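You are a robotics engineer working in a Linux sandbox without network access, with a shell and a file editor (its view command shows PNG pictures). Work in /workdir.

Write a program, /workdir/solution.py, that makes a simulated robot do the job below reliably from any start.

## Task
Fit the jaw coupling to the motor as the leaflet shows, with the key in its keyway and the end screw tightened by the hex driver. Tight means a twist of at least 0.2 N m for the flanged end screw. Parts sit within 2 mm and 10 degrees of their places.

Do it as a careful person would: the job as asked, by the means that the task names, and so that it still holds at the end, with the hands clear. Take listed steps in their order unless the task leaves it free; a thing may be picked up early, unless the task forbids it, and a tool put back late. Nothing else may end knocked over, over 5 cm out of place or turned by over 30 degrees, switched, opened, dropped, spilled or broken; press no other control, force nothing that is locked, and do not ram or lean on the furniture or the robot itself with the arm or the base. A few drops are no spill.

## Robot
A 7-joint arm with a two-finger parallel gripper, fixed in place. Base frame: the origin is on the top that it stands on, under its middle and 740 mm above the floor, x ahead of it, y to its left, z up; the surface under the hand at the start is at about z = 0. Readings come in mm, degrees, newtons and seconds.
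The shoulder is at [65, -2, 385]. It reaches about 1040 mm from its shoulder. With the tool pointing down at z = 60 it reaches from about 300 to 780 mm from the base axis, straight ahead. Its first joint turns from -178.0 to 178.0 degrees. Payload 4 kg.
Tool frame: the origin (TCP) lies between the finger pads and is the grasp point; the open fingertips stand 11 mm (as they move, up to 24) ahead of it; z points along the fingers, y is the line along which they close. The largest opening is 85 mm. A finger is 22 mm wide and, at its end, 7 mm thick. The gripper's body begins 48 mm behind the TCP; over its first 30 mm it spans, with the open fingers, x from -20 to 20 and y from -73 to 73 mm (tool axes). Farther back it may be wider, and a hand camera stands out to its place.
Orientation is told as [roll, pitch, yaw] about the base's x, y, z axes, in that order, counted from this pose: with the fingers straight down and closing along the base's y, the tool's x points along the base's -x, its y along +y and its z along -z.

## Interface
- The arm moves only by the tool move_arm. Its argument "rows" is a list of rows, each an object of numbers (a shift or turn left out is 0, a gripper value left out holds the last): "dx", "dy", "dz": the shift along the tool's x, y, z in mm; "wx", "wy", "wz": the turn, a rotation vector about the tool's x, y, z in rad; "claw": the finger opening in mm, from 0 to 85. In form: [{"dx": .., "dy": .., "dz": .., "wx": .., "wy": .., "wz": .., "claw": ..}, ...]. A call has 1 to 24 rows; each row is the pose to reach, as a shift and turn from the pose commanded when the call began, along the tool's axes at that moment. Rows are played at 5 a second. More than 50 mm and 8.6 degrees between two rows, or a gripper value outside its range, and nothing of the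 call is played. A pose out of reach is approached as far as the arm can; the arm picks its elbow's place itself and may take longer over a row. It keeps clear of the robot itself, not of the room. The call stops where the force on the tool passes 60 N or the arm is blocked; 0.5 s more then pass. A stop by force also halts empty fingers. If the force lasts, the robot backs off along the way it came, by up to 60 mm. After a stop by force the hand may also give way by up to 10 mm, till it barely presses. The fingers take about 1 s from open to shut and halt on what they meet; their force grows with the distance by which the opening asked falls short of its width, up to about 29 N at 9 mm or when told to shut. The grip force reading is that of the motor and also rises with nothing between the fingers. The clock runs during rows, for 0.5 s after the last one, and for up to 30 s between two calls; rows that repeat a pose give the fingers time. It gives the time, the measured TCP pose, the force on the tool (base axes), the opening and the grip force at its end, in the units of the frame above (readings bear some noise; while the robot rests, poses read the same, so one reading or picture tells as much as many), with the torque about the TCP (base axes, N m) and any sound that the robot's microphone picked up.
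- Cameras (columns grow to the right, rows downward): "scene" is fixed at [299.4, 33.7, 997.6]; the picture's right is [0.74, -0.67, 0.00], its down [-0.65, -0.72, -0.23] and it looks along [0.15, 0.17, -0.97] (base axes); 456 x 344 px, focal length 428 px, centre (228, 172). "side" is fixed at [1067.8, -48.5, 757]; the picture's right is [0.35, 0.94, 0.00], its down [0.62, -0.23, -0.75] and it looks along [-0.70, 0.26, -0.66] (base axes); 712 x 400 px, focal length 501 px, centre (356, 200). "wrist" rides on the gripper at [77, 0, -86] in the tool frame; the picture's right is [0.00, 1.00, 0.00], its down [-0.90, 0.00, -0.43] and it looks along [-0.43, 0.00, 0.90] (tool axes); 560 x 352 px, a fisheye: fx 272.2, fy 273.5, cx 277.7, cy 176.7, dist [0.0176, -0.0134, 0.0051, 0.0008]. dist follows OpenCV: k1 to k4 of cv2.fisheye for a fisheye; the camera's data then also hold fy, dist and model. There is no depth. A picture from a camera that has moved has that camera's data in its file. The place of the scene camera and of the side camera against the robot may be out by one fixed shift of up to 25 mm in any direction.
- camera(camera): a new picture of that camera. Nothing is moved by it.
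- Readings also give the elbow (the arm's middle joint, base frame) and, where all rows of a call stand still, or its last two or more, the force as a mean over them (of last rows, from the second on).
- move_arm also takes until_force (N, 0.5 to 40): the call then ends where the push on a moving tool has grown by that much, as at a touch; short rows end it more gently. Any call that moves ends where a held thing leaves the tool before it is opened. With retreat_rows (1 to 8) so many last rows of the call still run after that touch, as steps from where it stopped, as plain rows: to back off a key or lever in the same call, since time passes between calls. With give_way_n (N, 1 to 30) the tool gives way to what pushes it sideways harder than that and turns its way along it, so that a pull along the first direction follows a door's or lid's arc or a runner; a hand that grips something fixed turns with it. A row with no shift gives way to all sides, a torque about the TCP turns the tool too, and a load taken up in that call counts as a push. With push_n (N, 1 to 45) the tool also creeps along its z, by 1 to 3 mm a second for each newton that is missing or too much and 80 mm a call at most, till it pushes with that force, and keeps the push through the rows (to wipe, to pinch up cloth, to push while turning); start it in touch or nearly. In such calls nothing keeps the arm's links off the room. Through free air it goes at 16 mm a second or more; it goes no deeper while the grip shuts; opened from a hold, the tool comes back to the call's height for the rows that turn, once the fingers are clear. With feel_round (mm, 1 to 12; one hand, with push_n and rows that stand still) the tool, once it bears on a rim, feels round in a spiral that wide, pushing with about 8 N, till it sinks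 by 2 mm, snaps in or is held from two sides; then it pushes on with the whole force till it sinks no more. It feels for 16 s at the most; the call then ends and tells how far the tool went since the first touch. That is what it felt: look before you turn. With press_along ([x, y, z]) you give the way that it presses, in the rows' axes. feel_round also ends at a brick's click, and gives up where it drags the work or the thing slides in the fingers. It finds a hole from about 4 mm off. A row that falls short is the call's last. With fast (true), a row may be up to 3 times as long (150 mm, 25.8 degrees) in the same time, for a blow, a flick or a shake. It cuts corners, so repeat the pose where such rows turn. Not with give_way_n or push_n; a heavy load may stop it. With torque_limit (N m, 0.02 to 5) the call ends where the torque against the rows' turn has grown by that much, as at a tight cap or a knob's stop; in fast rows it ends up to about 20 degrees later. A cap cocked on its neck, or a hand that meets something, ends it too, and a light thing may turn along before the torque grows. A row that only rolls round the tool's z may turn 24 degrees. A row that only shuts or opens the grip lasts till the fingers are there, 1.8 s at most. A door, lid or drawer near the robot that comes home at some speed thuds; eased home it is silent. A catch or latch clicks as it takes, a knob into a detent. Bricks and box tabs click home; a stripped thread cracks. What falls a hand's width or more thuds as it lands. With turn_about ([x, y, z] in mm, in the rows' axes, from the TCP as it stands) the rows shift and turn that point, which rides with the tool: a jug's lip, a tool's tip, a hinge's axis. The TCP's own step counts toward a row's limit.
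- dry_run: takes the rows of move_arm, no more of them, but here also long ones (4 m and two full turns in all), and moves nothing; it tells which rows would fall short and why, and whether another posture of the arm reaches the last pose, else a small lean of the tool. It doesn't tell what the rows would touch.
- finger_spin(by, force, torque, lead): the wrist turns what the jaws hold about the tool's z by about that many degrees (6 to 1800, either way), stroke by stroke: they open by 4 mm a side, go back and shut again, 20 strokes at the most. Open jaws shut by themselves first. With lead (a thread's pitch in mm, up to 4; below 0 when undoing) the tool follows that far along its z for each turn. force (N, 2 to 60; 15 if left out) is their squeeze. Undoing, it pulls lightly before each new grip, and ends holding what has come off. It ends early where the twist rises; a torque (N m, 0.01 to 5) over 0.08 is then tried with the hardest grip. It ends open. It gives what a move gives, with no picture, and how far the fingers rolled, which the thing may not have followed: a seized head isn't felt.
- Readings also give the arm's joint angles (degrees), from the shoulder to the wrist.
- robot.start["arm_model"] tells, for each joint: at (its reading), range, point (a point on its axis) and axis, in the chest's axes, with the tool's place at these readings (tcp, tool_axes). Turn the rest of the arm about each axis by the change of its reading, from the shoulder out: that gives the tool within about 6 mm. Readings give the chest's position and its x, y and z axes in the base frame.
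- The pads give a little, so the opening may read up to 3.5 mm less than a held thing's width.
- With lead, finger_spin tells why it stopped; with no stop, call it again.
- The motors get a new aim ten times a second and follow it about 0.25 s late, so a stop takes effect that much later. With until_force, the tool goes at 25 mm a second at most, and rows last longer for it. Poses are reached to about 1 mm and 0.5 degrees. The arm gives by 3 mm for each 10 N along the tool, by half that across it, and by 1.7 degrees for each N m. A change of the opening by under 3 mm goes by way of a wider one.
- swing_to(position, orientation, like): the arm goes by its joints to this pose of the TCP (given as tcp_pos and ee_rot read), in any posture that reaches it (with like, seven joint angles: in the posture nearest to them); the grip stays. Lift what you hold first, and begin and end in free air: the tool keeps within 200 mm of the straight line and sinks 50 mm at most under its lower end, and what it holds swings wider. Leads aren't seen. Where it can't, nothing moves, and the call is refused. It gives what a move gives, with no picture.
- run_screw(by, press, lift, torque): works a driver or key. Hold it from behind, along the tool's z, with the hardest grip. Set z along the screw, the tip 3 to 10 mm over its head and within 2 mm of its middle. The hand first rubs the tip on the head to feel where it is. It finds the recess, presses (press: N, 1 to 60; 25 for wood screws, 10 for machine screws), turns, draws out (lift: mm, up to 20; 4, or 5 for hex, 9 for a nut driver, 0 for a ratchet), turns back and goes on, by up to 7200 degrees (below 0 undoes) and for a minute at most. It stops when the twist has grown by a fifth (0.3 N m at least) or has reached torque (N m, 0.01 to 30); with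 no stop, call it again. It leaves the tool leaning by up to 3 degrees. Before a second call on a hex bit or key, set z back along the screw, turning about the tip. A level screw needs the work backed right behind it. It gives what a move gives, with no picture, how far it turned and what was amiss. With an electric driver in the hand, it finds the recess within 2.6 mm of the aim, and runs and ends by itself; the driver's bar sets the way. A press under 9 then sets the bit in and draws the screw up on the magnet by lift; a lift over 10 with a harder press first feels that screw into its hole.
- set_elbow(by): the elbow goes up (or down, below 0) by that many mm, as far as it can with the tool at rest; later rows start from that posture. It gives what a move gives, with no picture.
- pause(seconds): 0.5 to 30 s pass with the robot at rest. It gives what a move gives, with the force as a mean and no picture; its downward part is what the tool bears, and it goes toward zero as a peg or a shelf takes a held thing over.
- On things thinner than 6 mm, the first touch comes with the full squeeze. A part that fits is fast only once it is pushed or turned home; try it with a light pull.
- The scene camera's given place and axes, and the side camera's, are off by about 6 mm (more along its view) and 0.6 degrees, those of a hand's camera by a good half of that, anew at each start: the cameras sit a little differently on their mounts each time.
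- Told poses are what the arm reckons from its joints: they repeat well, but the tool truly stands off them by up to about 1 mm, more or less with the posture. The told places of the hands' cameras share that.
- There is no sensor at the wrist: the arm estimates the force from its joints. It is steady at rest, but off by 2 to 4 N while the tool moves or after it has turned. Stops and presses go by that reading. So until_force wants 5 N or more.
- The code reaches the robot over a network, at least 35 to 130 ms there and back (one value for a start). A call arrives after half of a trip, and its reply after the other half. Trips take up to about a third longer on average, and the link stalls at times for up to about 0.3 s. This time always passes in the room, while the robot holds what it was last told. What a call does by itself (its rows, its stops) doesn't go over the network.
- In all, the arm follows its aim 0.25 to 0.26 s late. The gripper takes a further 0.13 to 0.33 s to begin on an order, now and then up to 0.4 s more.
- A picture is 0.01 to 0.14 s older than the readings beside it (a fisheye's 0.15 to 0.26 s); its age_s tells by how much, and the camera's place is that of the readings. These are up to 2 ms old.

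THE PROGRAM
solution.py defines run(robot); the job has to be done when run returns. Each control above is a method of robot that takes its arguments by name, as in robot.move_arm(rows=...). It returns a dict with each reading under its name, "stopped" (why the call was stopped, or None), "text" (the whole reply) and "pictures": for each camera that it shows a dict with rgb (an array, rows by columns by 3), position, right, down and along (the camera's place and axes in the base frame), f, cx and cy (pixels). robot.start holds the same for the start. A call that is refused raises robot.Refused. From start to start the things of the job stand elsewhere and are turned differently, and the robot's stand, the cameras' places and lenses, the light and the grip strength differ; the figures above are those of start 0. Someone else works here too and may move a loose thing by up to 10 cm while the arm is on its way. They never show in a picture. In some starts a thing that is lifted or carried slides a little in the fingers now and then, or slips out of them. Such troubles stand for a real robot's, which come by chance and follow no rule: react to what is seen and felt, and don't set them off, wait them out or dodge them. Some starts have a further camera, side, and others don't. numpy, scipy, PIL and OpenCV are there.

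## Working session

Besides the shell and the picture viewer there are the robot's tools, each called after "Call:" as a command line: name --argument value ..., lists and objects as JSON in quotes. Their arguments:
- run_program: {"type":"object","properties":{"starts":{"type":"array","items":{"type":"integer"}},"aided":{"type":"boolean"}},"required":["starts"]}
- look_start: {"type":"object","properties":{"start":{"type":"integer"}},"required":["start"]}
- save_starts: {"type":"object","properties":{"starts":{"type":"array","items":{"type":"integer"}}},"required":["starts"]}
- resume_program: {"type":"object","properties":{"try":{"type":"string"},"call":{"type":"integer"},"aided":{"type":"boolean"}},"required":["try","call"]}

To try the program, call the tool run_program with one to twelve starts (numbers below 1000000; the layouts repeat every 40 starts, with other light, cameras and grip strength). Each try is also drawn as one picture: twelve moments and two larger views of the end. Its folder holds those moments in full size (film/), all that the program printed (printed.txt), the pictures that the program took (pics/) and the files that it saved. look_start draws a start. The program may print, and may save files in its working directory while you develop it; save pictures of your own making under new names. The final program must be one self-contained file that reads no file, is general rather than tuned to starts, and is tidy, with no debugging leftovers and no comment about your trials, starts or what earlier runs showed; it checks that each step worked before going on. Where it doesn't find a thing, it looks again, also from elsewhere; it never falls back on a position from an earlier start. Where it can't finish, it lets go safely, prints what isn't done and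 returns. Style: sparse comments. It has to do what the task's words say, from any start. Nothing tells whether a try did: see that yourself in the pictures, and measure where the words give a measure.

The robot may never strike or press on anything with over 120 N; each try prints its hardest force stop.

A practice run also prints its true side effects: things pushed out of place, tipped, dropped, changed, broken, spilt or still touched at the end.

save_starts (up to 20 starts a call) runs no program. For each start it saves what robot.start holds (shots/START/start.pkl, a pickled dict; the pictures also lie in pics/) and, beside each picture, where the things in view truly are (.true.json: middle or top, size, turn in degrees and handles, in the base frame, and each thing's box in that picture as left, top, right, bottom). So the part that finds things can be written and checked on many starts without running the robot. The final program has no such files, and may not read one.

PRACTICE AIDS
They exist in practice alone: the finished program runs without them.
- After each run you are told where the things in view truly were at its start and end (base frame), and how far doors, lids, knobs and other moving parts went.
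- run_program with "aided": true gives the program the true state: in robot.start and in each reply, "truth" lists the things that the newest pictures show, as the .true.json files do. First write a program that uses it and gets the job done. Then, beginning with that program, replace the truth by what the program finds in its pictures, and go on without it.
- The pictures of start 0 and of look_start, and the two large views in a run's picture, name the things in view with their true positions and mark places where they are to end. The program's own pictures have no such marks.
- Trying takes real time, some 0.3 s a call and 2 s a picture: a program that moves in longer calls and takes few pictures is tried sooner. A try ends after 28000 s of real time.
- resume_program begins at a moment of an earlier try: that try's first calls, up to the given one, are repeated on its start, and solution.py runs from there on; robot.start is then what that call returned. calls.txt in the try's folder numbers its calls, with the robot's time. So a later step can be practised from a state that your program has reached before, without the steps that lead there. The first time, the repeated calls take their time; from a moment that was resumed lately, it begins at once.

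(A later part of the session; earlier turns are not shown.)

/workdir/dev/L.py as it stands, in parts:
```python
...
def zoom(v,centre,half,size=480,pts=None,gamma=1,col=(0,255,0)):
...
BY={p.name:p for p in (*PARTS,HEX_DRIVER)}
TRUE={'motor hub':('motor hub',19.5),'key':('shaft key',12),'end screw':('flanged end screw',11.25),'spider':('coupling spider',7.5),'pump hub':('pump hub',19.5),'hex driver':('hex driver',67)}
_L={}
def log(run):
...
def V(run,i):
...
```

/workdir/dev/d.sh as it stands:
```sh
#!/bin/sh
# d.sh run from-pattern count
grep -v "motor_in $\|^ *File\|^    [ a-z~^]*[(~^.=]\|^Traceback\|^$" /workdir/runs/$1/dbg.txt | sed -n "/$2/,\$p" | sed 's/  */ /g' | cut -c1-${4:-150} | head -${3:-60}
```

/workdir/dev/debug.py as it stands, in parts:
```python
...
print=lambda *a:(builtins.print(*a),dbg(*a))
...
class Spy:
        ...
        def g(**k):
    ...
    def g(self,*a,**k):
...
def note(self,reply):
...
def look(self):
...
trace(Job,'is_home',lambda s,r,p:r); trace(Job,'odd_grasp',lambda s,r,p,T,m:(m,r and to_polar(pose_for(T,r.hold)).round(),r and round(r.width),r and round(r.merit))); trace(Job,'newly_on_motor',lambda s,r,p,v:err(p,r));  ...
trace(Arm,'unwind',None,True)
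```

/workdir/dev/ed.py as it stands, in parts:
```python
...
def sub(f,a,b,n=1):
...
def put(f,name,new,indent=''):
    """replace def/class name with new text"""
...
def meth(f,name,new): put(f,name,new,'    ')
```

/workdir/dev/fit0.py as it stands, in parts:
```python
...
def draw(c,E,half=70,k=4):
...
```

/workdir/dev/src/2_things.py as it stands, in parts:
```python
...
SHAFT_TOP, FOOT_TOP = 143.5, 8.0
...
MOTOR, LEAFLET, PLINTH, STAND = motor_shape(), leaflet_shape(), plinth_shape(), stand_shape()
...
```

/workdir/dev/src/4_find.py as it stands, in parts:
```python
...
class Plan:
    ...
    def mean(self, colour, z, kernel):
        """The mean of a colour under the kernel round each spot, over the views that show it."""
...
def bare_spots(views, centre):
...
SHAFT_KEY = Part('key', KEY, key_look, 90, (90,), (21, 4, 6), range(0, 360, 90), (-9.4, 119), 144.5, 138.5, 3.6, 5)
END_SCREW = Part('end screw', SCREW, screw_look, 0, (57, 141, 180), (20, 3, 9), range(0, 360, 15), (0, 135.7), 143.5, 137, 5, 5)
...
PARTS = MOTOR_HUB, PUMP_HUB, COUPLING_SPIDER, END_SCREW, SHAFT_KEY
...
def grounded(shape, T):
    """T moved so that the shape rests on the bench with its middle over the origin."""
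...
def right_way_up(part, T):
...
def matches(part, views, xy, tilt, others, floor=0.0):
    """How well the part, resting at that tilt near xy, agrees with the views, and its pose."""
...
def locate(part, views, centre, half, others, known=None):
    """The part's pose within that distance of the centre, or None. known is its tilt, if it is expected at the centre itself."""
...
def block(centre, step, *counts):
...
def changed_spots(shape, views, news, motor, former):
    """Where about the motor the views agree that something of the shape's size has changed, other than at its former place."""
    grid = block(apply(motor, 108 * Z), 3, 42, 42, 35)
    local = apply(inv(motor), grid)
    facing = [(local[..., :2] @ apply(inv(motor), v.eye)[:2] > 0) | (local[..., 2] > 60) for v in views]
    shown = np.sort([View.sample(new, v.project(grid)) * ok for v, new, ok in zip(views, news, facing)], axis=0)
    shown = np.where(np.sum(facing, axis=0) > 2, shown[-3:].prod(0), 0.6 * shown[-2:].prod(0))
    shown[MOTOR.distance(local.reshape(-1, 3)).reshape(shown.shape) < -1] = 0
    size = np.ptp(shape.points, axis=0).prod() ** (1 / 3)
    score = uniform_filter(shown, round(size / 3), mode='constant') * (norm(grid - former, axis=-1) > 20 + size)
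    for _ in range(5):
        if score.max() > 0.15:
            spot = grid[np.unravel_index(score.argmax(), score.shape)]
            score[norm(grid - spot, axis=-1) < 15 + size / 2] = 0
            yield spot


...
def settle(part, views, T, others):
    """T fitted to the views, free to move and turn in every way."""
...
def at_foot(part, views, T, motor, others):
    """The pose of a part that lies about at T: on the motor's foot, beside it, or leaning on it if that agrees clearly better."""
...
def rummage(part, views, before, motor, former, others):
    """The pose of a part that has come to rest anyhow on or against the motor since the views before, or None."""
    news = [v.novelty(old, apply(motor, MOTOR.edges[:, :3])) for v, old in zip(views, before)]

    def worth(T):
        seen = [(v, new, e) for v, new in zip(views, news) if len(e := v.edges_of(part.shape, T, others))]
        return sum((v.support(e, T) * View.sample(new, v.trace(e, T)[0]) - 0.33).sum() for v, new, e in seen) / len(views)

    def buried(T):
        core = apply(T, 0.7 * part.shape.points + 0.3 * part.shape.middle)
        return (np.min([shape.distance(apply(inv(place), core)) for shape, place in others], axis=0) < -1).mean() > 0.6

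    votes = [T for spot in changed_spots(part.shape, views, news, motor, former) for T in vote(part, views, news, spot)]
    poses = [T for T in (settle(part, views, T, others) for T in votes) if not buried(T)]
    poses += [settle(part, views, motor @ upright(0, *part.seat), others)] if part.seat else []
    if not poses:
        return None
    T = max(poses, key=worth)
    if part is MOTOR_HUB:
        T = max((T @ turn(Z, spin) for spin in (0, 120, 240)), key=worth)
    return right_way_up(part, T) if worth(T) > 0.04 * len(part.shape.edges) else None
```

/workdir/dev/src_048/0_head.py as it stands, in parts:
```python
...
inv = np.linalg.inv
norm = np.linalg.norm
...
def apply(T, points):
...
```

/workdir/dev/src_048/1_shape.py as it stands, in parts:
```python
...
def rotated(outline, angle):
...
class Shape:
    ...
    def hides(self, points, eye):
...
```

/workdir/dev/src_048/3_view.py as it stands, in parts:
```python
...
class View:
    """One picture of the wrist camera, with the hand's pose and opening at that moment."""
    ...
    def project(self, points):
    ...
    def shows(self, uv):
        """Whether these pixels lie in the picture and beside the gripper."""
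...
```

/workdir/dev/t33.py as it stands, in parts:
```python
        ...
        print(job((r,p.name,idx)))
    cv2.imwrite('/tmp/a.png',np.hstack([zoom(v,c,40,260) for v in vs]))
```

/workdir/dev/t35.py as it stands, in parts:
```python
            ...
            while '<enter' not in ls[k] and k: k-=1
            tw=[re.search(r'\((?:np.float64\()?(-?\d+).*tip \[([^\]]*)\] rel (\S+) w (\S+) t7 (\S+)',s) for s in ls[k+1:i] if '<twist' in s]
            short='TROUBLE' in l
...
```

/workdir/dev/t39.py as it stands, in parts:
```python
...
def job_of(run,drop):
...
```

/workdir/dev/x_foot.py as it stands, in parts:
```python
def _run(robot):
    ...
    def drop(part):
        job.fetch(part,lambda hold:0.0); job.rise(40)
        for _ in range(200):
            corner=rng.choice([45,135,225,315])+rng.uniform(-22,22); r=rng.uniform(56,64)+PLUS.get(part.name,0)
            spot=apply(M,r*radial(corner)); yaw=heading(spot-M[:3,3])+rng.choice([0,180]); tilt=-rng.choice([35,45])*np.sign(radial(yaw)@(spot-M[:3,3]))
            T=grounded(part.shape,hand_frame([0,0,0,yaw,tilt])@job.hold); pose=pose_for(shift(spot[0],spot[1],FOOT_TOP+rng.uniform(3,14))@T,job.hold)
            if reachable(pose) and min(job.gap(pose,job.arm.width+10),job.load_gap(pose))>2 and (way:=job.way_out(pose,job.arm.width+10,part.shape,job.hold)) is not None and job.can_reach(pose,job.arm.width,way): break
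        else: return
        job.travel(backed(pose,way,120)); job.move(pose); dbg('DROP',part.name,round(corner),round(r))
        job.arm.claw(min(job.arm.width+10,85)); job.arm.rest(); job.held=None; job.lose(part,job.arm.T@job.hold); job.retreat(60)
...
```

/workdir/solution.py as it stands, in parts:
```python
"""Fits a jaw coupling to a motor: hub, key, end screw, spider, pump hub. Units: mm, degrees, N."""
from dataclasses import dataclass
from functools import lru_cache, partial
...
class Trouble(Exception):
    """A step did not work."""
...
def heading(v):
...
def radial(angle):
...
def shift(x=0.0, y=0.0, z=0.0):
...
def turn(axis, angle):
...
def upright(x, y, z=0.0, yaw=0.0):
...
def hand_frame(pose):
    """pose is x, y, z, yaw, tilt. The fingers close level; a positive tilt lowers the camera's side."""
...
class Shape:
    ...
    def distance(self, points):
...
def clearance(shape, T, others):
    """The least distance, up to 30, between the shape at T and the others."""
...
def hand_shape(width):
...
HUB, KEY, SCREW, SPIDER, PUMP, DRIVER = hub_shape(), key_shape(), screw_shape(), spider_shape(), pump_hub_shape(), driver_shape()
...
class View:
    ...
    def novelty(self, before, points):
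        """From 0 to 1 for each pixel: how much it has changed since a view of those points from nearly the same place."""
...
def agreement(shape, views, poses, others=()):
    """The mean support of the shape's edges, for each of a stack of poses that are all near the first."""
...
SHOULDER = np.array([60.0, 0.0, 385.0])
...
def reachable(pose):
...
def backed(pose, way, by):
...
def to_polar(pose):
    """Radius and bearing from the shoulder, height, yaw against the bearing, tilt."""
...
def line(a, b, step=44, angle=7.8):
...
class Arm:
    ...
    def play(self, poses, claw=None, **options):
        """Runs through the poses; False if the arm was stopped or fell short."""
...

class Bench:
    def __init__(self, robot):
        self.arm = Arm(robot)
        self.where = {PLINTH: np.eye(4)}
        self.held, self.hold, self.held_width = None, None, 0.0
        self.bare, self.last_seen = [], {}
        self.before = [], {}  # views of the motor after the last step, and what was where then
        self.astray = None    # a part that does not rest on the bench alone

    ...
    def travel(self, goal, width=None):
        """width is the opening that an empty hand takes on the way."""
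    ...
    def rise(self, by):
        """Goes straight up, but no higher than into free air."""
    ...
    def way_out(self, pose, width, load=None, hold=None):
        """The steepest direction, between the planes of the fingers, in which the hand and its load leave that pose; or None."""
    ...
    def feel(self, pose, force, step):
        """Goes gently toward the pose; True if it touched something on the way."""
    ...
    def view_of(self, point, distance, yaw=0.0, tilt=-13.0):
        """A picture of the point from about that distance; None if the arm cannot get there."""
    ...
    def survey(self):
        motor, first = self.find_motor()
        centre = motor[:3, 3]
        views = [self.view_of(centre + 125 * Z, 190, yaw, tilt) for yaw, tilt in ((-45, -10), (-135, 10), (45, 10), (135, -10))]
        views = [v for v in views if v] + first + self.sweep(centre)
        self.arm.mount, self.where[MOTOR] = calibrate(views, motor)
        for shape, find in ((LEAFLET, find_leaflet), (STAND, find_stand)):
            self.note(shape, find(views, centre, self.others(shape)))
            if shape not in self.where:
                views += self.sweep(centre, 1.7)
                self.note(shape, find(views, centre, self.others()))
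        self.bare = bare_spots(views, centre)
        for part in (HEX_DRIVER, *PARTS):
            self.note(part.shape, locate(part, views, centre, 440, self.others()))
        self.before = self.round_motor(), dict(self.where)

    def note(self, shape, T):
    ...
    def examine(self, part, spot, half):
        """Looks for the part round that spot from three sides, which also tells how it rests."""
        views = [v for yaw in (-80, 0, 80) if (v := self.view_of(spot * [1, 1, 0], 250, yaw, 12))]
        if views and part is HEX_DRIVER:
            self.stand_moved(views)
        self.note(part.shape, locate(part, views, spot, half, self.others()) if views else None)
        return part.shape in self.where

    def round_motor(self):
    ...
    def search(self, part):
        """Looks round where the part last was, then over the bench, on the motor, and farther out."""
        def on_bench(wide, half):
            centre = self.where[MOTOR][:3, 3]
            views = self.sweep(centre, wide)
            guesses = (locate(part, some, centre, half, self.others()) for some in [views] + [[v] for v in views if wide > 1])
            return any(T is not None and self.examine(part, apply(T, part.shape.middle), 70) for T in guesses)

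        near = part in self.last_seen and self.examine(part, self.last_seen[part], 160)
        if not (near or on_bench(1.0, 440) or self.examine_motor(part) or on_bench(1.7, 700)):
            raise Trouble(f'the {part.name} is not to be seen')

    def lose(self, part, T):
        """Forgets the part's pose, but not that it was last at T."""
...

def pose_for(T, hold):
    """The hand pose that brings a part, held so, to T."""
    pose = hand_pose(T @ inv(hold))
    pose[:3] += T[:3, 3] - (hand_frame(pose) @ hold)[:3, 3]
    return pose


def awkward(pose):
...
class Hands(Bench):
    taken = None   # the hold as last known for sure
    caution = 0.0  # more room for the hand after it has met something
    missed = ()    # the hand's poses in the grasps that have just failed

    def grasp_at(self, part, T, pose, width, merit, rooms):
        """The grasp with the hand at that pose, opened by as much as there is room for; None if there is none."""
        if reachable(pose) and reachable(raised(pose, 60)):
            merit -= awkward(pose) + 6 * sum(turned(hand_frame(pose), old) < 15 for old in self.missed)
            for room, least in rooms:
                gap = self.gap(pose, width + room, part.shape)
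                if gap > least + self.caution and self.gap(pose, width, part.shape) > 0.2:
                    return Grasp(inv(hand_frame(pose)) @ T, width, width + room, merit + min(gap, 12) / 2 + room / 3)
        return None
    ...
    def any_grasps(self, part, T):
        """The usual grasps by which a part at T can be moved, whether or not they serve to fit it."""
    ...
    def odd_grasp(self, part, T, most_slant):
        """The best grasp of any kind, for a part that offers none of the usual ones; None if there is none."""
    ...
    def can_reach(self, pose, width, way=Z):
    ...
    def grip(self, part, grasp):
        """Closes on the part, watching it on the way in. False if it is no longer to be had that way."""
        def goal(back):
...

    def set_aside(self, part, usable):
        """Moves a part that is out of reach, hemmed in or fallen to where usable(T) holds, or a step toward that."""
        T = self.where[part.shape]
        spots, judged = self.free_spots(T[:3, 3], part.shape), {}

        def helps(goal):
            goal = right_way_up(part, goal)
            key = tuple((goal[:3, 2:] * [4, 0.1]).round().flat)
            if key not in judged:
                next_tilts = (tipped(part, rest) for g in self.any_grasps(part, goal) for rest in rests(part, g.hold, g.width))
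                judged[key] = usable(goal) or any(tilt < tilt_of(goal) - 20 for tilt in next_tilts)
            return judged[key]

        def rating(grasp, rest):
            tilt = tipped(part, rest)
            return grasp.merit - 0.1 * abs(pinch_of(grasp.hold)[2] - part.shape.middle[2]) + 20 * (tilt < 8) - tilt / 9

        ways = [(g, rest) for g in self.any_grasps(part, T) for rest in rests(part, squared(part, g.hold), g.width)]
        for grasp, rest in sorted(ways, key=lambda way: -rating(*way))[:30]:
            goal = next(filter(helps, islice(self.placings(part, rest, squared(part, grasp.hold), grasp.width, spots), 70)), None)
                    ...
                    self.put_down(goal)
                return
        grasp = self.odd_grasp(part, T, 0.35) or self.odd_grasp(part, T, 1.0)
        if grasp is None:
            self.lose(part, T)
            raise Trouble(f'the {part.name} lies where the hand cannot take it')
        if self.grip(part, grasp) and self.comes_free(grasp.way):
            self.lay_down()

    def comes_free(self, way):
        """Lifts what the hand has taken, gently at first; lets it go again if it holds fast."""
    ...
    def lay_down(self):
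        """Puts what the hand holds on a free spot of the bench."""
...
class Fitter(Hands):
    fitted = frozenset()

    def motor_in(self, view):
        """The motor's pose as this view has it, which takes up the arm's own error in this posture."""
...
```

```bash
cd /workdir/dev; python3 - <<'E'
from L import *
rows=[]
for r,i in (('052_start36',38),('052_start36',151),('052_start21',38),('052_start14',35)):
    Lg=log(r); t=next(e['truth']['shaft key'] for e in Lg[i-12:i+1][::-1] if 'shaft key' in e['truth']); P=np.array(t['centre'],float)
    ids=range(i-2,i+1) if r!='052_start14' else []
    near=[k for k in range(i-21,i+1) if 'shaft key' in Lg[k]['truth'] and k not in ids]
    near=sorted(near,key=lambda k:norm(V(r,k).eye-P))[:6-len(ids)]
    ims=[]
    for k in list(ids)+near:
        im=zoom(V(r,k),P,32,200,gamma=0.8); cv2.putText(im,'%s #%d'%(r[9:],k),(4,14),0,0.45,(0,255,255),1); ims.append(im)
    rows.append(np.hstack(ims+[np.zeros((200,200,3),np.uint8)]*(6-len(ims))))
cv2.imwrite('/tmp/a.png',np.vstack(rows))
E
```

```text
(no output)
```

View /tmp/a.png

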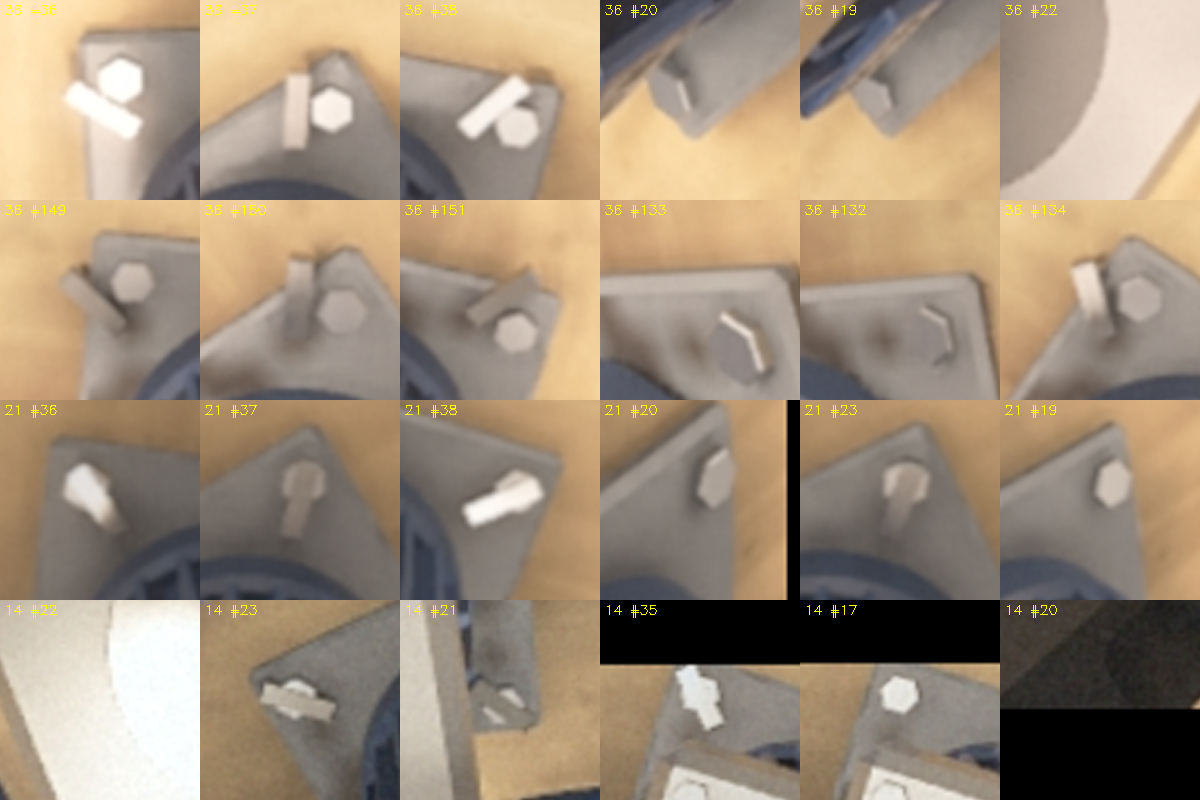

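```bash
cd /workdir/dev; sed -n '/def support/,/def novelty/p;/def clarity/,/^$/p;/^def scan/,/^$/p' src/3_view.py | grep -v '^$' | head -50; sed -n '/^class Plan/,/def peaks/p;/^def key_look/,/^$/p' src/4_find.py | grep -v '^$' | head -60
```

```text
    def support(self, edges, T):
        """From 0 to 1 for each edge point: how clearly the picture has an edge there, running that way."""
        uv, n = self.trace(edges, T)
        return self.clarity(self.sample(self.tensor, uv), n)
    @staticmethod
    def clarity(tensor, n):
    def clarity(tensor, n):
        xx, xy, yy = np.moveaxis(tensor, -1, 0)
        xx, xy, yy = np.moveaxis(tensor, -1, 0)
        across = xx * n[..., 0] ** 2 + 2 * xy * n[..., 0] * n[..., 1] + yy * n[..., 1] ** 2
        across = xx * n[..., 0] ** 2 + 2 * xy * n[..., 0] * n[..., 1] + yy * n[..., 1] ** 2
        clean = (2 * across - xx - yy).clip(0) ** 2 / (xx + yy + 1e-9)
        clean = (2 * across - xx - yy).clip(0) ** 2 / (xx + yy + 1e-9)
        return clean / (clean + 0.022 ** 2)
        return clean / (clean + 0.022 ** 2)
    def match(self, edges, T, reach):
        """The picture's edge nearest to each edge point: its pixel, normal and weight."""
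        uv, n = self.trace(edges, T)
        steps = np.arange(-reach - 1, reach + 1.1, 0.25)
        lines = uv[:, None] + steps[:, None] * n[:, None]
        profile = sum(self.sample(self.planes, lines + k * n[:, None, ::-1] * [1, -1]) for k in (-1, 0, 1)) / 3
        slope = norm(profile[:, 4:] - profile[:, :-4], axis=2) / self.sample(self.light, uv)[:, None]
        middle, steps = slope[:, 2:-2], steps[4:-4]
        peak = (middle >= slope[:, 1:-3]) & (middle >= slope[:, 3:-1])
        value = peak * np.sqrt(middle) * np.exp(-0.5 * (steps / reach) ** 2)
        best, rows = value.argmax(1), np.arange(len(uv))
        left, top, right = (slope[rows, best + k] for k in (0, 2, 4))
        offset = steps[best] + (0.25 * (right - left) / (2 * top - left - right + 1e-6)).clip(-0.25, 0.25)
        return uv + offset[:, None] * n, n, (value[rows, best] > 0) * ((top - 0.012) / 0.04).clip(0, 1)
    def novelty(self, before, points):
def scan(shape, views, T, span, step, yaws=(0,), others=()):
    """The best of the poses on a level grid round T and at those turns about the vertical, with its agreement."""
    ticks = np.r_[0, np.arange(step, span + 1e-6, step), -np.arange(step, span + 1e-6, step)]
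    best = (-1, T)
    for yaw in yaws:
        poses = np.tile(turn(Z, yaw) @ T, (len(ticks) ** 2, 1, 1))
        poses[:, :3, 3] = T[:3, 3] + [(x, y, 0) for x, y in product(ticks, ticks)]
        score = agreement(shape, views, poses, others)
        if score.max() > best[0]:
            best = score.max(), poses[score.argmax()]
    return best
class Plan:
    """A patch of the bench seen from above: what the views show on level planes over it, known things left out."""
    def __init__(self, views, centre, half, step, others=()):
        self.views, self.step = views, step
        ticks = np.arange(-half, half + step / 2, step)
        self.xy = np.stack(np.meshgrid(ticks, ticks), -1) + centre[:2]
        self.masks = [v.without(v.clear, [apply(T, p) for shape, T in others for p in shape.pieces]) for v in views]
        self.pixels = {}
    def mean(self, colour, z, kernel):
        """The mean of a colour under the kernel round each spot, over the views that show it."""
        if z not in self.pixels:
            points = np.dstack([self.xy, np.full(self.xy.shape[:2], z)])
            pixels = [v.project(points).astype(np.float32) for v in self.views]
            self.pixels[z] = [(uv, View.sample(mask, uv)) for mask, uv in zip(self.masks, pixels)]
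        total = sum(View.sample(v.colours[colour], uv) * ok for v, (uv, ok) in zip(self.views, self.pixels[z]))
        count = sum(ok for _, ok in self.pixels[z])
        kernel = (kernel / kernel.sum()).astype(np.float32)
        total, count = (cv2.filter2D(a, -1, kernel, borderType=cv2.BORDER_CONSTANT) for a in (total, count))
        return total.clip(0) / np.maximum(count, 0.2 * len(self.views) + 0.4)
    def offsets(self, reach):
        n = int(reach / self.step) + 1
        return np.mgrid[-n:n + 1, -n:n + 1][::-1].transpose(1, 2, 0) * self.step
    def ring(self, colour, z, inner, outer):
        r = norm(self.offsets(outer), axis=-1)
        return self.mean(colour, z, (r >= inner) & (r <= outer))
    def patch(self, colour, z, outline, yaw):
        local = rotated(self.offsets(norm(outline, axis=1).max()), -yaw)
        return self.mean(colour, z, ((local >= outline.min(0)) & (local <= outline.max(0))).all(-1))
    def peaks(self, score, apart, least, most=4):
def key_look(p):
    standing = sum(p.ring('speck', z, 0, 2.6) for z in (6, 14, 22)) / 3 * (0.3 + p.ring('grey', 24, 0, 2.6)).clip(0, 1)
    lying = p.ring('speck', 6, 0, 2.6) * p.ring('grey', 6, 0, 2.6)
    return np.maximum(standing, lying) * (1 - p.ring('grey', 10, 14, 19)) ** 3 * p.ring('wood', 10, 14, 19)
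```

```bash
cd /workdir/dev; cat > t41.py <<'E'
from L import *
def key_on_foot(views,motor,others,dbg=False):
    ticks=np.arange(-66,66.1,1.0); xy=np.array([p for p in product(ticks,ticks) if norm(p)>52.5])
    seen=[(v,~np.any([shape.hides(apply(inv(T)@motor,np.c_[xy,np.full(len(xy),FOOT_TOP+6)]),apply(inv(T),v.eye)) for shape,T in others if shape is MOTOR],axis=0)&v.shows(v.project(apply(motor,np.c_[xy,np.full(len(xy),FOOT_TOP+6)])))) for v in views]
    keep=sum(ok*1 for v,ok in seen)>=2; xy=xy[keep]; seen=[(v,ok[keep]) for v,ok in seen]
    found=[]
    xs=np.array([-10,-7,-4,-1.4,1.4,4,7,10])
    for yaw in range(0,180,6):
        def sample(v,pts): 
            P=np.concatenate([xy[:,None]+rotated(pts,yaw),np.full((len(xy),len(pts),1),FOOT_TOP+6)],-1)
            return View.sample(v.planes,v.project(apply(motor,P)))/View.sample(v.light,v.project(apply(motor,P)))[...,None] if 0 else np.log(View.sample(v.planes[...,0],v.project(apply(motor,P)))+12)
        tot=0;cnt=0
        for v,ok in seen:
            sides=[sample(v,np.c_[xs,0*xs+1.6*s])-sample(v,np.c_[xs,0*xs+4.6*s]) for s in(1,-1)]
            ends=[sample(v,[(10.5*s,-1),(10.5*s,1)])-sample(v,[(13.8*s,-1),(13.8*s,1)]) for s in (1,-1)]
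            f=lambda d:np.tanh(d/0.12)
            val=np.max([np.minimum(*[f(p*d).mean(1) for d in sides])*0.7+0.15*sum(f(p*d).mean(1) for d in ends) for p in (1,-1)],axis=0)
            tot=tot+val*ok; cnt=cnt+ok
        sc=tot/np.maximum(cnt,3)
        for i in np.argsort(-sc)[:150]: found.append((sc[i],xy[i],yaw))
    found.sort(key=lambda f:-f[0]); out=[]
    for f in found:
        if all(norm(f[1]-g[1])>8 for g in out): out.append(f)
    return out[:2]
if __name__=='__main__':
  for r in sorted(glob.glob('/workdir/runs/052_*')):
    r=r.split('/')[-1]; Lg=log(r); done=set()
    for i,e in enumerate(Lg):
        if e['ctx'] and e['ctx'][-1].startswith('examine_motor') and i>=2 and all(Lg[k]['ctx']==e['ctx'] for k in (i-1,i-2)) and Lg[min(i+1,len(Lg)-1)]['ctx']!=e['ctx']:
            M=e['where']['MOTOR']; t=e['truth'].get('shaft key'); tr=apply(inv(M),t['centre']).round() if t else None
            k=(e['ctx'][-1],str(tr))
            if k in done: continue
            done.add(k); t0=time.time()
            print(r[9:],i,e['ctx'][-1][14:],tr,[(round(a,2),b.tolist(),c) for a,b,c in key_on_foot([V(r,k) for k in (i-2,i-1,i)],M,[(MOTOR,M)])],'%.0fs'%(time.time()-t0))
  from t39 import *
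  j=job_of('050_start1000',0); M=j.where[MOTOR]
  for ns in ((335,339,343),(400,404,408)): print([(round(a,2),b.tolist(),c) for a,b,c in key_on_foot([U('049_start1000',n,j.arm.mount) for n in ns],M,[(MOTOR,M)])])
E
python3 t41.py | sed 's/np.float64//g'
```

```text
0 88 key [ 45. -56.  11.] [((0.55), [57.0, -45.0], 120), ((0.49), [55.0, -61.0], 48)] 2s
0 122 end screw [  71. -165.   12.] [((0.56), [41.0, -38.0], 54), ((0.54), [53.0, -31.0], 0)] 2s
21 38 key [-50. -49.  11.] [((0.83), [-50.0, -50.0], 48), ((0.48), [-46.0, -39.0], 42)] 2s
3 70 end screw None [((0.54), [43.0, -37.0], 66), ((0.52), [53.0, -31.0], 6)] 2s
36 38 key [-46. -59.  11.] [((0.89), [-44.0, -59.0], 54), ((0.53), [48.0, -49.0], 78)] 2s
36 117 end screw [  19. -169.    3.] [((0.56), [-53.0, 46.0], 150), ((0.5), [-61.0, 50.0], 144)] 1s
36 151 key [ 62. -46.  11.] [((0.73), [61.0, -51.0], 144), ((0.61), [56.0, -44.0], 120)] 2s
[((0.4), [49.0, 55.0], 156), ((0.37), [56.0, -45.0], 120)]
[((0.41), [64.0, -25.0], 96), ((0.4), [63.0, -33.0], 90)]
```

```bash
cd /workdir/dev; sed -n '/def novelty/,/^$/p;/def edges_of/,/^$/p' src/3_view.py; sed -n '/^def bare_spots/,/^$/p' src/4_find.py; grep -E "<odd_grasp|<grip|<follow|<examine" ../runs/052_start28/dbg.txt | awk '$1>462' | sed 's/array//g;s/np.float64//g; s/ *\([][()]\) */\1/g; s/  */ /g' | cut -c1-100 | head -9
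```

```text
    def edges_of(self, shape, T, others=()):
        edges = shape.seen_from(apply(inv(T), self.eye))
        points = apply(T, edges[:, :3])
        ok = self.shows(self.project(points))
        for other, place in others:
            ok &= ~other.hides(apply(inv(place), points), apply(inv(place), self.eye))
        return edges[ok]

    def novelty(self, before, points):
        """From 0 to 1 for each pixel: how much it has changed since a view of those points from nearly the same place."""
        warp = np.linalg.lstsq(np.c_[before.project(points), np.ones(len(points))], self.project(points), rcond=None)[0]
        old, near = cv2.warpAffine(before.planes, warp.T, self.light.shape[::-1]), np.ones((3, 3))
        gain = median_filter((self.planes[::8, ::8, 0] + 1) / (old[::8, ::8, 0] + 1), 15)
        old *= cv2.resize(gain, old.shape[1::-1])[..., None]
        beyond = np.maximum(self.planes - cv2.dilate(old, near), cv2.erode(old, near) - self.planes).clip(0)
        changed = ((norm(beyond, axis=2) / self.light - 0.03) / 0.06).clip(0, 1)
        return cv2.dilate(changed, np.ones((5, 5))) * self.clear

def bare_spots(views, centre):
    plan = Plan(views, centre, 500, 10)
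    return plan.xy[plan.ring('wood', 0, 0, 70) > 0.9]

 477 591 <examine #85 True err[-1.3 -0.7 -0.2]yaw43 tilt 90/90
 478 591 <odd_grasp(0.35,([454., 35., 28., -75., -30.]), 25, 4)
 481 603 <follow #86 True err[1.8 0.5 -0.2]yaw44 tilt 90/90
 484 605 <follow #87 True err[1.7 0.3 -0.3]yaw43 tilt 90/90
 496 618 <grip False polar[454. 35. 88. -74. -30.]w 32.0/31
 508 630 <examine #91 True err[-1.4 -0.5 0.]yaw5 tilt 90/90
 509 630 <odd_grasp(0.35,([466., 34., 29., 96., 30.]), 25, 0)
 512 639 <follow #92 True err[-2.2 -1.2 0.]yaw5 tilt 90/90
 515 641 <follow #93 True err[-2.2 -1. 0.1]yaw5 tilt 90/90
```

```bash
cd /workdir/dev; python3 - <<'E'
from ed import *
sub('0_head','from dataclasses import','from copy import copy\nfrom dataclasses import')
sub('3_view','''        return cv2.dilate(changed, np.ones((5, 5))) * self.clear
''','''        return cv2.dilate(changed, np.ones((5, 5))) * self.clear

    def only(self, weights):
        """This view with its edges weighed pixel by pixel."""
        view = copy(self)
        view.tensor = self.tensor * np.float32(weights[..., None] ** 2)
        return view
''')
put('4_find','at_foot','''def at_foot(part, views, before, motor, others):
    """The pose of a part that has come to lie on the motor's foot or against it since the views before, or None."""
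    news = [v.novelty(old, apply(motor, MOTOR.edges[:, :3])) for v, old in zip(views, before)]
    grid = block(apply(motor, 12 * Z), 2, 55, 55, 0).reshape(-1, 3)
    local = apply(inv(motor), grid)
    sees = np.array([v.shows(v.project(grid)) & ~MOTOR.hides(local, apply(inv(motor), v.eye)) for v in views])
    shown = (sees * [View.sample(new, v.project(grid)) for v, new in zip(views, news)]).sum(0) / sees.sum(0).clip(3)
    out = abs(local[:, :2]).max(1)
    score = uniform_filter(shown.reshape(111, 111), 5).ravel() * (out < 70 + np.ptp(part.shape.points[:, 0]))
    found = [(0.3, None)]
    for _ in range(3):
        i = score.argmax()
        if score[i] > 0.25:
            near = [v.only(new) for v, new, ok in zip(views, news, sees) if ok[i]]
            floors = [FOOT_TOP] * bool(out[i] < 72) + [0.0] * bool(out[i] > 62)
            rests = [matches(part, near, grid[i, :2], tilt, others, floor) for tilt, floor in product((0, *part.fallen), floors)]
            leaning = [settle(part, near, T, others) for _, T in rests]
            found += rests + [(agreement(part.shape, near, T[None], others)[0] - 0.1, T) for T in leaning]
        score[norm(grid - grid[i], axis=1) < 20] = 0
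    T = max((rated for rated in found if rated[1] is None or clearance(part.shape, rated[1], others) > -3), key=lambda rated: rated[0])[1]
    return None if T is None else right_way_up(part, T)
''')
sub('4_find','''    grid = block(apply(motor, 108 * Z), 3, 42, 42, 35)
    local = apply(inv(motor), grid)
    facing = [(local[..., :2] @ apply(inv(motor), v.eye)[:2] > 0) | (local[..., 2] > 60) for v in views]
    shown = np.sort([View.sample(new, v.project(grid)) * ok for v, new, ok in zip(views, news, facing)], axis=0)
    shown = np.where(np.sum(facing, axis=0) > 2, shown[-3:].prod(0), 0.6 * shown[-2:].prod(0))
    shown[MOTOR.distance(local.reshape(-1, 3)).reshape(shown.shape) < -1] = 0
''','''    grid = block(apply(motor, 141 * Z), 3, 32, 32, 24)
    shown = np.sort([View.sample(new, v.project(grid)) for v, new in zip(views, news)], axis=0)[-3:].prod(0)
    shown[MOTOR.distance(apply(inv(motor), grid).reshape(-1, 3)).reshape(shown.shape) < -1] = 0
''')
sub('4_find','"""Where about the motor the views','"""Where on the motor the views')
sub('4_find','anyhow on or against the motor since','anyhow on top of the motor since')
sub('6_bench','''        self.astray = None    # a''','''        self.bare_foot = []   # views of the motor's foot at the outset
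        self.searches = 0
        self.astray = None    # a''')
sub('6_bench','''        self.before = self.round_motor(), dict(self.where)
''','''        self.bare_foot = self.round_foot()
        self.before = self.round_motor(), dict(self.where)
''')
meth('6_bench','examine_motor','''    def round_foot(self):
        centre = self.where[MOTOR][:3, 3]
        bearing = heading(centre - SHOULDER)
        return [self.view_of(centre + 60 * radial(bearing + side), 260, side, 12) for side in range(158, -160, -45)]

    def examine_motor(self, part):
        """Looks whether the part has fallen on the motor, by what has changed there since the last step."""
        pairs = alike(self.round_motor(), self.before[0])
        former = apply(self.before[1].get(part.shape, np.eye(4)), part.shape.middle)
        if len(pairs) > 1 and (T := rummage(part, *zip(*pairs), self.where[MOTOR], former, self.others())) is not None:
            self.where[part.shape], self.astray = T, part
        return part.shape in self.where

    def examine_foot(self, part):
        pairs = alike(self.round_foot(), self.bare_foot)
        if pairs and (T := at_foot(part, *zip(*pairs), self.where[MOTOR], self.others())) is not None:
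            self.where[part.shape], self.astray = T, part
        return part.shape in self.where
''')
sub('6_bench','''class Bench:''','''def alike(views, before):
    """The views that were taken from where those before were, each with its forerunner."""
    return [(v, old) for v, old in zip(views, before) if v and old and norm(v.eye - old.eye) < 8]


class Bench:''')
sub('6_bench','''        if not (near or on_bench(1.0, 440) or self.examine_motor(part) or on_bench(1.7, 700)):
''','''        self.searches += 1
        at_motor = (self.examine_foot, self.examine_motor)[::(-1) ** self.searches]
        if not (near or on_bench(1.0, 440) or any(look(part) for look in at_motor) or on_bench(1.7, 700)):
''')
sub('6_bench','''        self.note(part.shape, locate(part, views, spot, half, self.others()) if views else None)
''','''        T = locate(part, views, spot, half, self.others()) if views else None
        self.note(part.shape, T if T is not None and clearance(part.shape, T, [(MOTOR, self.where[MOTOR])]) > -3 else None)
''')
sub('7_hands','''        ways = [(g, rest) for g in self.any_grasps(part, T)''','''        small = part in (SHAFT_KEY, END_SCREW) and apply(T, part.shape.middle)[2] < 25
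        if small and len(self.missed) > 1 and self.draw_clear(part, T):
            return
        ways = [(g, rest) for g in self.any_grasps(part, T)''')
sub('7_hands','''        grasp = self.odd_grasp(part, T, 0.35) or self.odd_grasp(part, T, 1.0)
        if grasp is None:
            self.lose(part, T)
            raise Trouble(f'the {part.name} lies where the hand cannot take it')
        if self.grip(part, grasp) and self.comes_free(grasp.way):
            self.lay_down()
''','''        if small and self.draw_clear(part, T):
            return
        if grasp := self.odd_grasp(part, T, 0.35) or self.odd_grasp(part, T, 1.0):
            if self.grip(part, grasp) and self.comes_free(grasp.way):
                self.lay_down()
            return
        self.lose(part, T)
        for other in set(PARTS) - self.fitted if make_room else ():
            if other.shape in self.where and clearance(part.shape, T, [(other.shape, self.where[other.shape])]) < 20:
                self.set_aside(other, lambda goal: norm(goal[:2, 3] - T[:2, 3]) > 100, make_room=False)
                return
        raise Trouble(f'the {part.name} lies where the hand cannot take it')

    def draws(self, part, T):
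        """The ways to draw a part at T into the open under the shut fingertips: merit, the hand's pose on the part, direction."""
        others, points = self.others(part.shape), apply(T, part.shape.points)
        top = points[points[:, 2] > points[:, 2].max() - 1]
        for bearing in range(0, 360, 15):
            out, end = radial(bearing), top.mean(0) + DRAW * radial(bearing)
            room = [clearance(part.shape, shift(*by * out + Z) @ T, others) for by in (0, 4, 10, 20, 35, 50, DRAW)]
            if min(room) < min(room[0], 2) - 0.5 or room[-1] < 20 or cdist([end[:2]], self.bare).min() > 50:
                continue
            for lean, side, ahead in product((0, 15, 30, 45), (-1, 1), (-1, 3, 7)):
                pose = np.array([0.0, 0, 0, bearing + 90 + 90 * side, side * lean])
                tips = apply(hand_frame(pose), hand_shape(0).points)
                pose[:3] = top.mean(0) + ahead * out - tips[tips[:, 2] < tips[:, 2].min() + 0.5].mean(0)
                if ahead < np.ptp(top @ out) / 2 - 3 and reachable(pose) and reachable(backed(pose, out, DRAW)):
                    gap = min(self.gap(backed(pose, out, by), 0, part.shape) for by in (0, 15, 40, DRAW))
                    if gap > 0.5:
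                        yield min(gap, 5) + room[-1] / 5 - abs(to_polar(end_pose := backed(pose, out, DRAW))[0] - 480) / 60 - awkward(end_pose) - ahead / 2, pose, out

    def draw_clear(self, part, T):
        """Draws a small part that the fingers cannot get round into the open; False if there is no way to."""
        for _, pose, out in sorted(self.draws(part, T), key=lambda draw: -draw[0])[:20]:
            if (way := self.way_out(pose, 0, part.shape, inv(hand_frame(pose)) @ T)) is not None and self.can_reach(pose, 0, way):
                for back in (120, 50):
                    self.travel(backed(pose, way, back), 0)
                self.feel(backed(pose, way, -2), 6, step=2.5)
                self.arm.play(line(self.arm.pose, backed(self.arm.pose, out, DRAW), 3), push_n=4, press_along=(-self.arm.T[2, :3]).tolist())
                self.lose(part, shift(*DRAW / 2 * out) @ T)
                self.missed = ()
                self.rise(80)
                return True
        return False
''')
sub('7_hands','def set_aside(self, part, usable):','def set_aside(self, part, usable, make_room=True):')
sub('7_hands','''def pose_for(T, hold):''','''DRAW = 70


def pose_for(T, hold):''')
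sub('7_hands','''    missed = ()    # the hand's poses in the grasps that have just failed
''','''    missed = ()    # the hand's poses in the grasps that have just failed
    fitted = frozenset()
''')
sub('8_job','''    fitted = frozenset()

''','')
E
sed -i "s/^trace(Arm,'unwind',None,True)/&\ntrace(Job,'draw_clear',lambda s,r,p,T:(r,to_polar(s.arm.pose).round()))\ntrace(Job,'examine_foot',lambda s,r,p:'#%d %s %s true %s'%(len(LOG)-1,r,err(p,s.where.get(p.shape)),[(apply(inv(s.where[MOTOR]),t['centre']).round(),t['tilt']) for e in LOG[-8:] for k,t in e['truth'].items() if k==TRUE[p.name][0]][:1]))/" debug.py
sed -i 's/^ORDER=.*/ORDER=[SHAFT_KEY,SHAFT_KEY,END_SCREW,SHAFT_KEY]/; s/rng.uniform(-22,22); r=rng.uniform(56,64)/rng.uniform(-40,40); r=rng.uniform(56,68)/' x_foot.py
sed -n '/^def block/,/^$/p' src/4_find.py; ./mk.sh /workdir/dev/x_foot.py; python3 -m py_compile ../solution.py
cat > t42.py <<'E'
from t39 import *
j=job_of('050_start1000',0); M=j.where[MOTOR]; Lg=log('050_start1000'); j.bare=bare_spots([V('050_start1000',i) for i in range(14)],M[:3,3])
for x,y,z,a in ((36,-55,8,70),(52,-52,8,-45),(52,-52,8,45),(-50,-49,8,48),(0,-57,8,0),(20,-69,0,0),(-69,10,0,90),(58,0,8,90),(40,55,8,10),(0,69,0,0)):
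    T=M@upright(x,y,z,a)@grounded(KEY,turn(Y,90)); j.where[KEY]=T; t=time.time(); ds=sorted(j.draws(SHAFT_KEY,T),key=lambda d:-d[0])
    ok=[d for d in ds[:20] if j.way_out(d[1],0,KEY,inv(hand_frame(d[1]))@T) is not None]
    print((x,y,z,a),len(ds),len(ok),ok and (round(ok[0][0],1),ok[0][1][3:],round(heading(ok[0][2]))),'%.0fs'%(time.time()-t))
E
python3 t42.py
```

```text
def block(centre, step, *counts):
    return centre + step * np.stack(np.meshgrid(*(np.arange(-n, n + 1) for n in counts), indexing='ij'), -1)

2190 solution.py
(36, -55, 8, 70) 17 17 (np.float64(3.4), array([270., -45.]), -90) 3s
(52, -52, 8, -45) 34 20 (np.float64(7.1), array([270., -45.]), -90) 3s
(52, -52, 8, 45) 24 20 (np.float64(7.1), array([270., -45.]), -90) 3s
(-50, -49, 8, 48) 14 14 (np.float64(5.5), array([450.,  45.]), -90) 3s
(0, -57, 8, 0) 0 0 [] 2s
(20, -69, 0, 0) 13 13 (np.float64(4.1), array([270., -45.]), -90) 3s
(-69, 10, 0, 90) 4 4 (np.float64(4.0), array([180., -45.]), 180) 1s
(58, 0, 8, 90) 0 0 [] 0s
(40, 55, 8, 10) 0 0 [] 1s
(0, 69, 0, 0) 0 0 [] 1s
```

```bash
cd /workdir/dev; ls; wc -l src/*.py; cat mk.sh; cat e.sh; cat x_foot.py
```

```text
F.py
L.py
P.py
U.py
a.py
ba0.py
cal.pkl
chk.py
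col.py
collect.py
corr0.npy
d.sh
debug.py
e.sh
e1.py
e10.py
e11.py
e12.py
e13.py
e2.py
e3.py
e4.py
e5.py
e6.py
e7.py
e8.py
e9.py
ed.py
explib.py
f1.py
fit0.py
geo.py
kin.py
lay.py
mk.sh
mont.py
o1.py
o2.py
ov.py
src
src_022
src_026
src_030
src_038
src_040
src_045
src_046
src_048
st.py
summ.py
t1.py
t10.py
t11.py
t12.py
t13.py
t14.py
t15.py
t16.py
t17.py
t18.py
t19.py
t2.py
t20.py
t21.py
t22.py
t23.py
t24.py
t25.py
t26.py
t27.py
t28.py
t29.py
t3.py
t30.py
t31.py
t32.py
t33.py
t34.py
t35.py
t36.py
t37.py
t38.py
t39.py
t4.py
t40.py
t41.py
t42.py
t5.py
t6.py
t7.py
t8.py
t9.py
turn.py
x_drop.py
x_foot.py
x_j.py
x_p.py
x_r27.py
x_t.py
   89 src/0_head.py
  129 src/1_shape.py
  120 src/2_things.py
  200 src/3_view.py
  323 src/4_find.py
  162 src/5_arm.py
  244 src/6_bench.py
  393 src/7_hands.py
  113 src/8_job.py
  297 src/9_screw.py
 2070 total
#!/bin/sh
cd /workdir; if [ "$1" = final ]; then cat dev/src/*.py > solution.py; else cat dev/src/*.py dev/debug.py $1 > solution.py; fi; python3 -m py_compile solution.py && wc -l solution.py
#!/bin/sh
# e.sh run from n [extra-exclude]
./d.sh $1 "$2" 3000 400 | grep -v "motor_in\|twist\|<feel\|Trouble:\|round_motor\|inspect_hold\|search\|follow\|SOUND\|^ *[0-9]* [0-9]* \(mount\|insert\|put_down\|turn_back\|engage\)\|sight_tip\|<touch${4:+\\|$4}" | sed 's/array//g; s/the commanded pose is now the measured one//; s/ *\([][()]\) */\1/g; s/^ //; s/^\([0-9]*\) [0-9]*/\1/' | cut -c1-${5:-125} | head -$3

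def _run(robot):
    import zlib
    job=Job(robot); rng=np.random.default_rng(zlib.crc32(np.asarray(robot.start['pictures']['wrist']['rgb']).tobytes()))
    job.insist(job.survey); M=job.where[MOTOR]
    def drop(part):
        job.fetch(part,lambda hold:0.0); job.rise(40)
        for _ in range(200):
            corner=rng.choice([45,135,225,315])+rng.uniform(-40,40); r=rng.uniform(56,68)+PLUS.get(part.name,0)
            spot=apply(M,r*radial(corner)); yaw=heading(spot-M[:3,3])+rng.choice([0,180]); tilt=-rng.choice([35,45])*np.sign(radial(yaw)@(spot-M[:3,3]))
            T=grounded(part.shape,hand_frame([0,0,0,yaw,tilt])@job.hold); pose=pose_for(shift(spot[0],spot[1],FOOT_TOP+rng.uniform(3,14))@T,job.hold)
            if reachable(pose) and min(job.gap(pose,job.arm.width+10),job.load_gap(pose))>2 and (way:=job.way_out(pose,job.arm.width+10,part.shape,job.hold)) is not None and job.can_reach(pose,job.arm.width,way): break
        else: return
        job.travel(backed(pose,way,120)); job.move(pose); dbg('DROP',part.name,round(corner),round(r))
        job.arm.claw(min(job.arm.width+10,85)); job.arm.rest(); job.held=None; job.lose(part,job.arm.T@job.hold); job.retreat(60)
    def regain(part):
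        if not job.held: job.fetch(part,lambda hold:0.0)
        job.rise(40); job.inspect_hold(); dbg('REGAINED',part.name); job.lay_down(); job.before=job.round_motor(),dict(job.where)
    for part in ORDER:
        try: drop(part)
        except Trouble as e: dbg('drop failed',e); job.recover()
        if job.insist(partial(regain,part)): dbg('GAVE UP',part.name); job.insist(job.lay_down); job.before=job.round_motor(),dict(job.where); ORDER[:]=[p for p in ORDER]; GONE.append(part)
        if len(GONE): break
GONE=[]; PLUS={'end screw':4}
ORDER=[SHAFT_KEY,SHAFT_KEY,END_SCREW,SHAFT_KEY]
```

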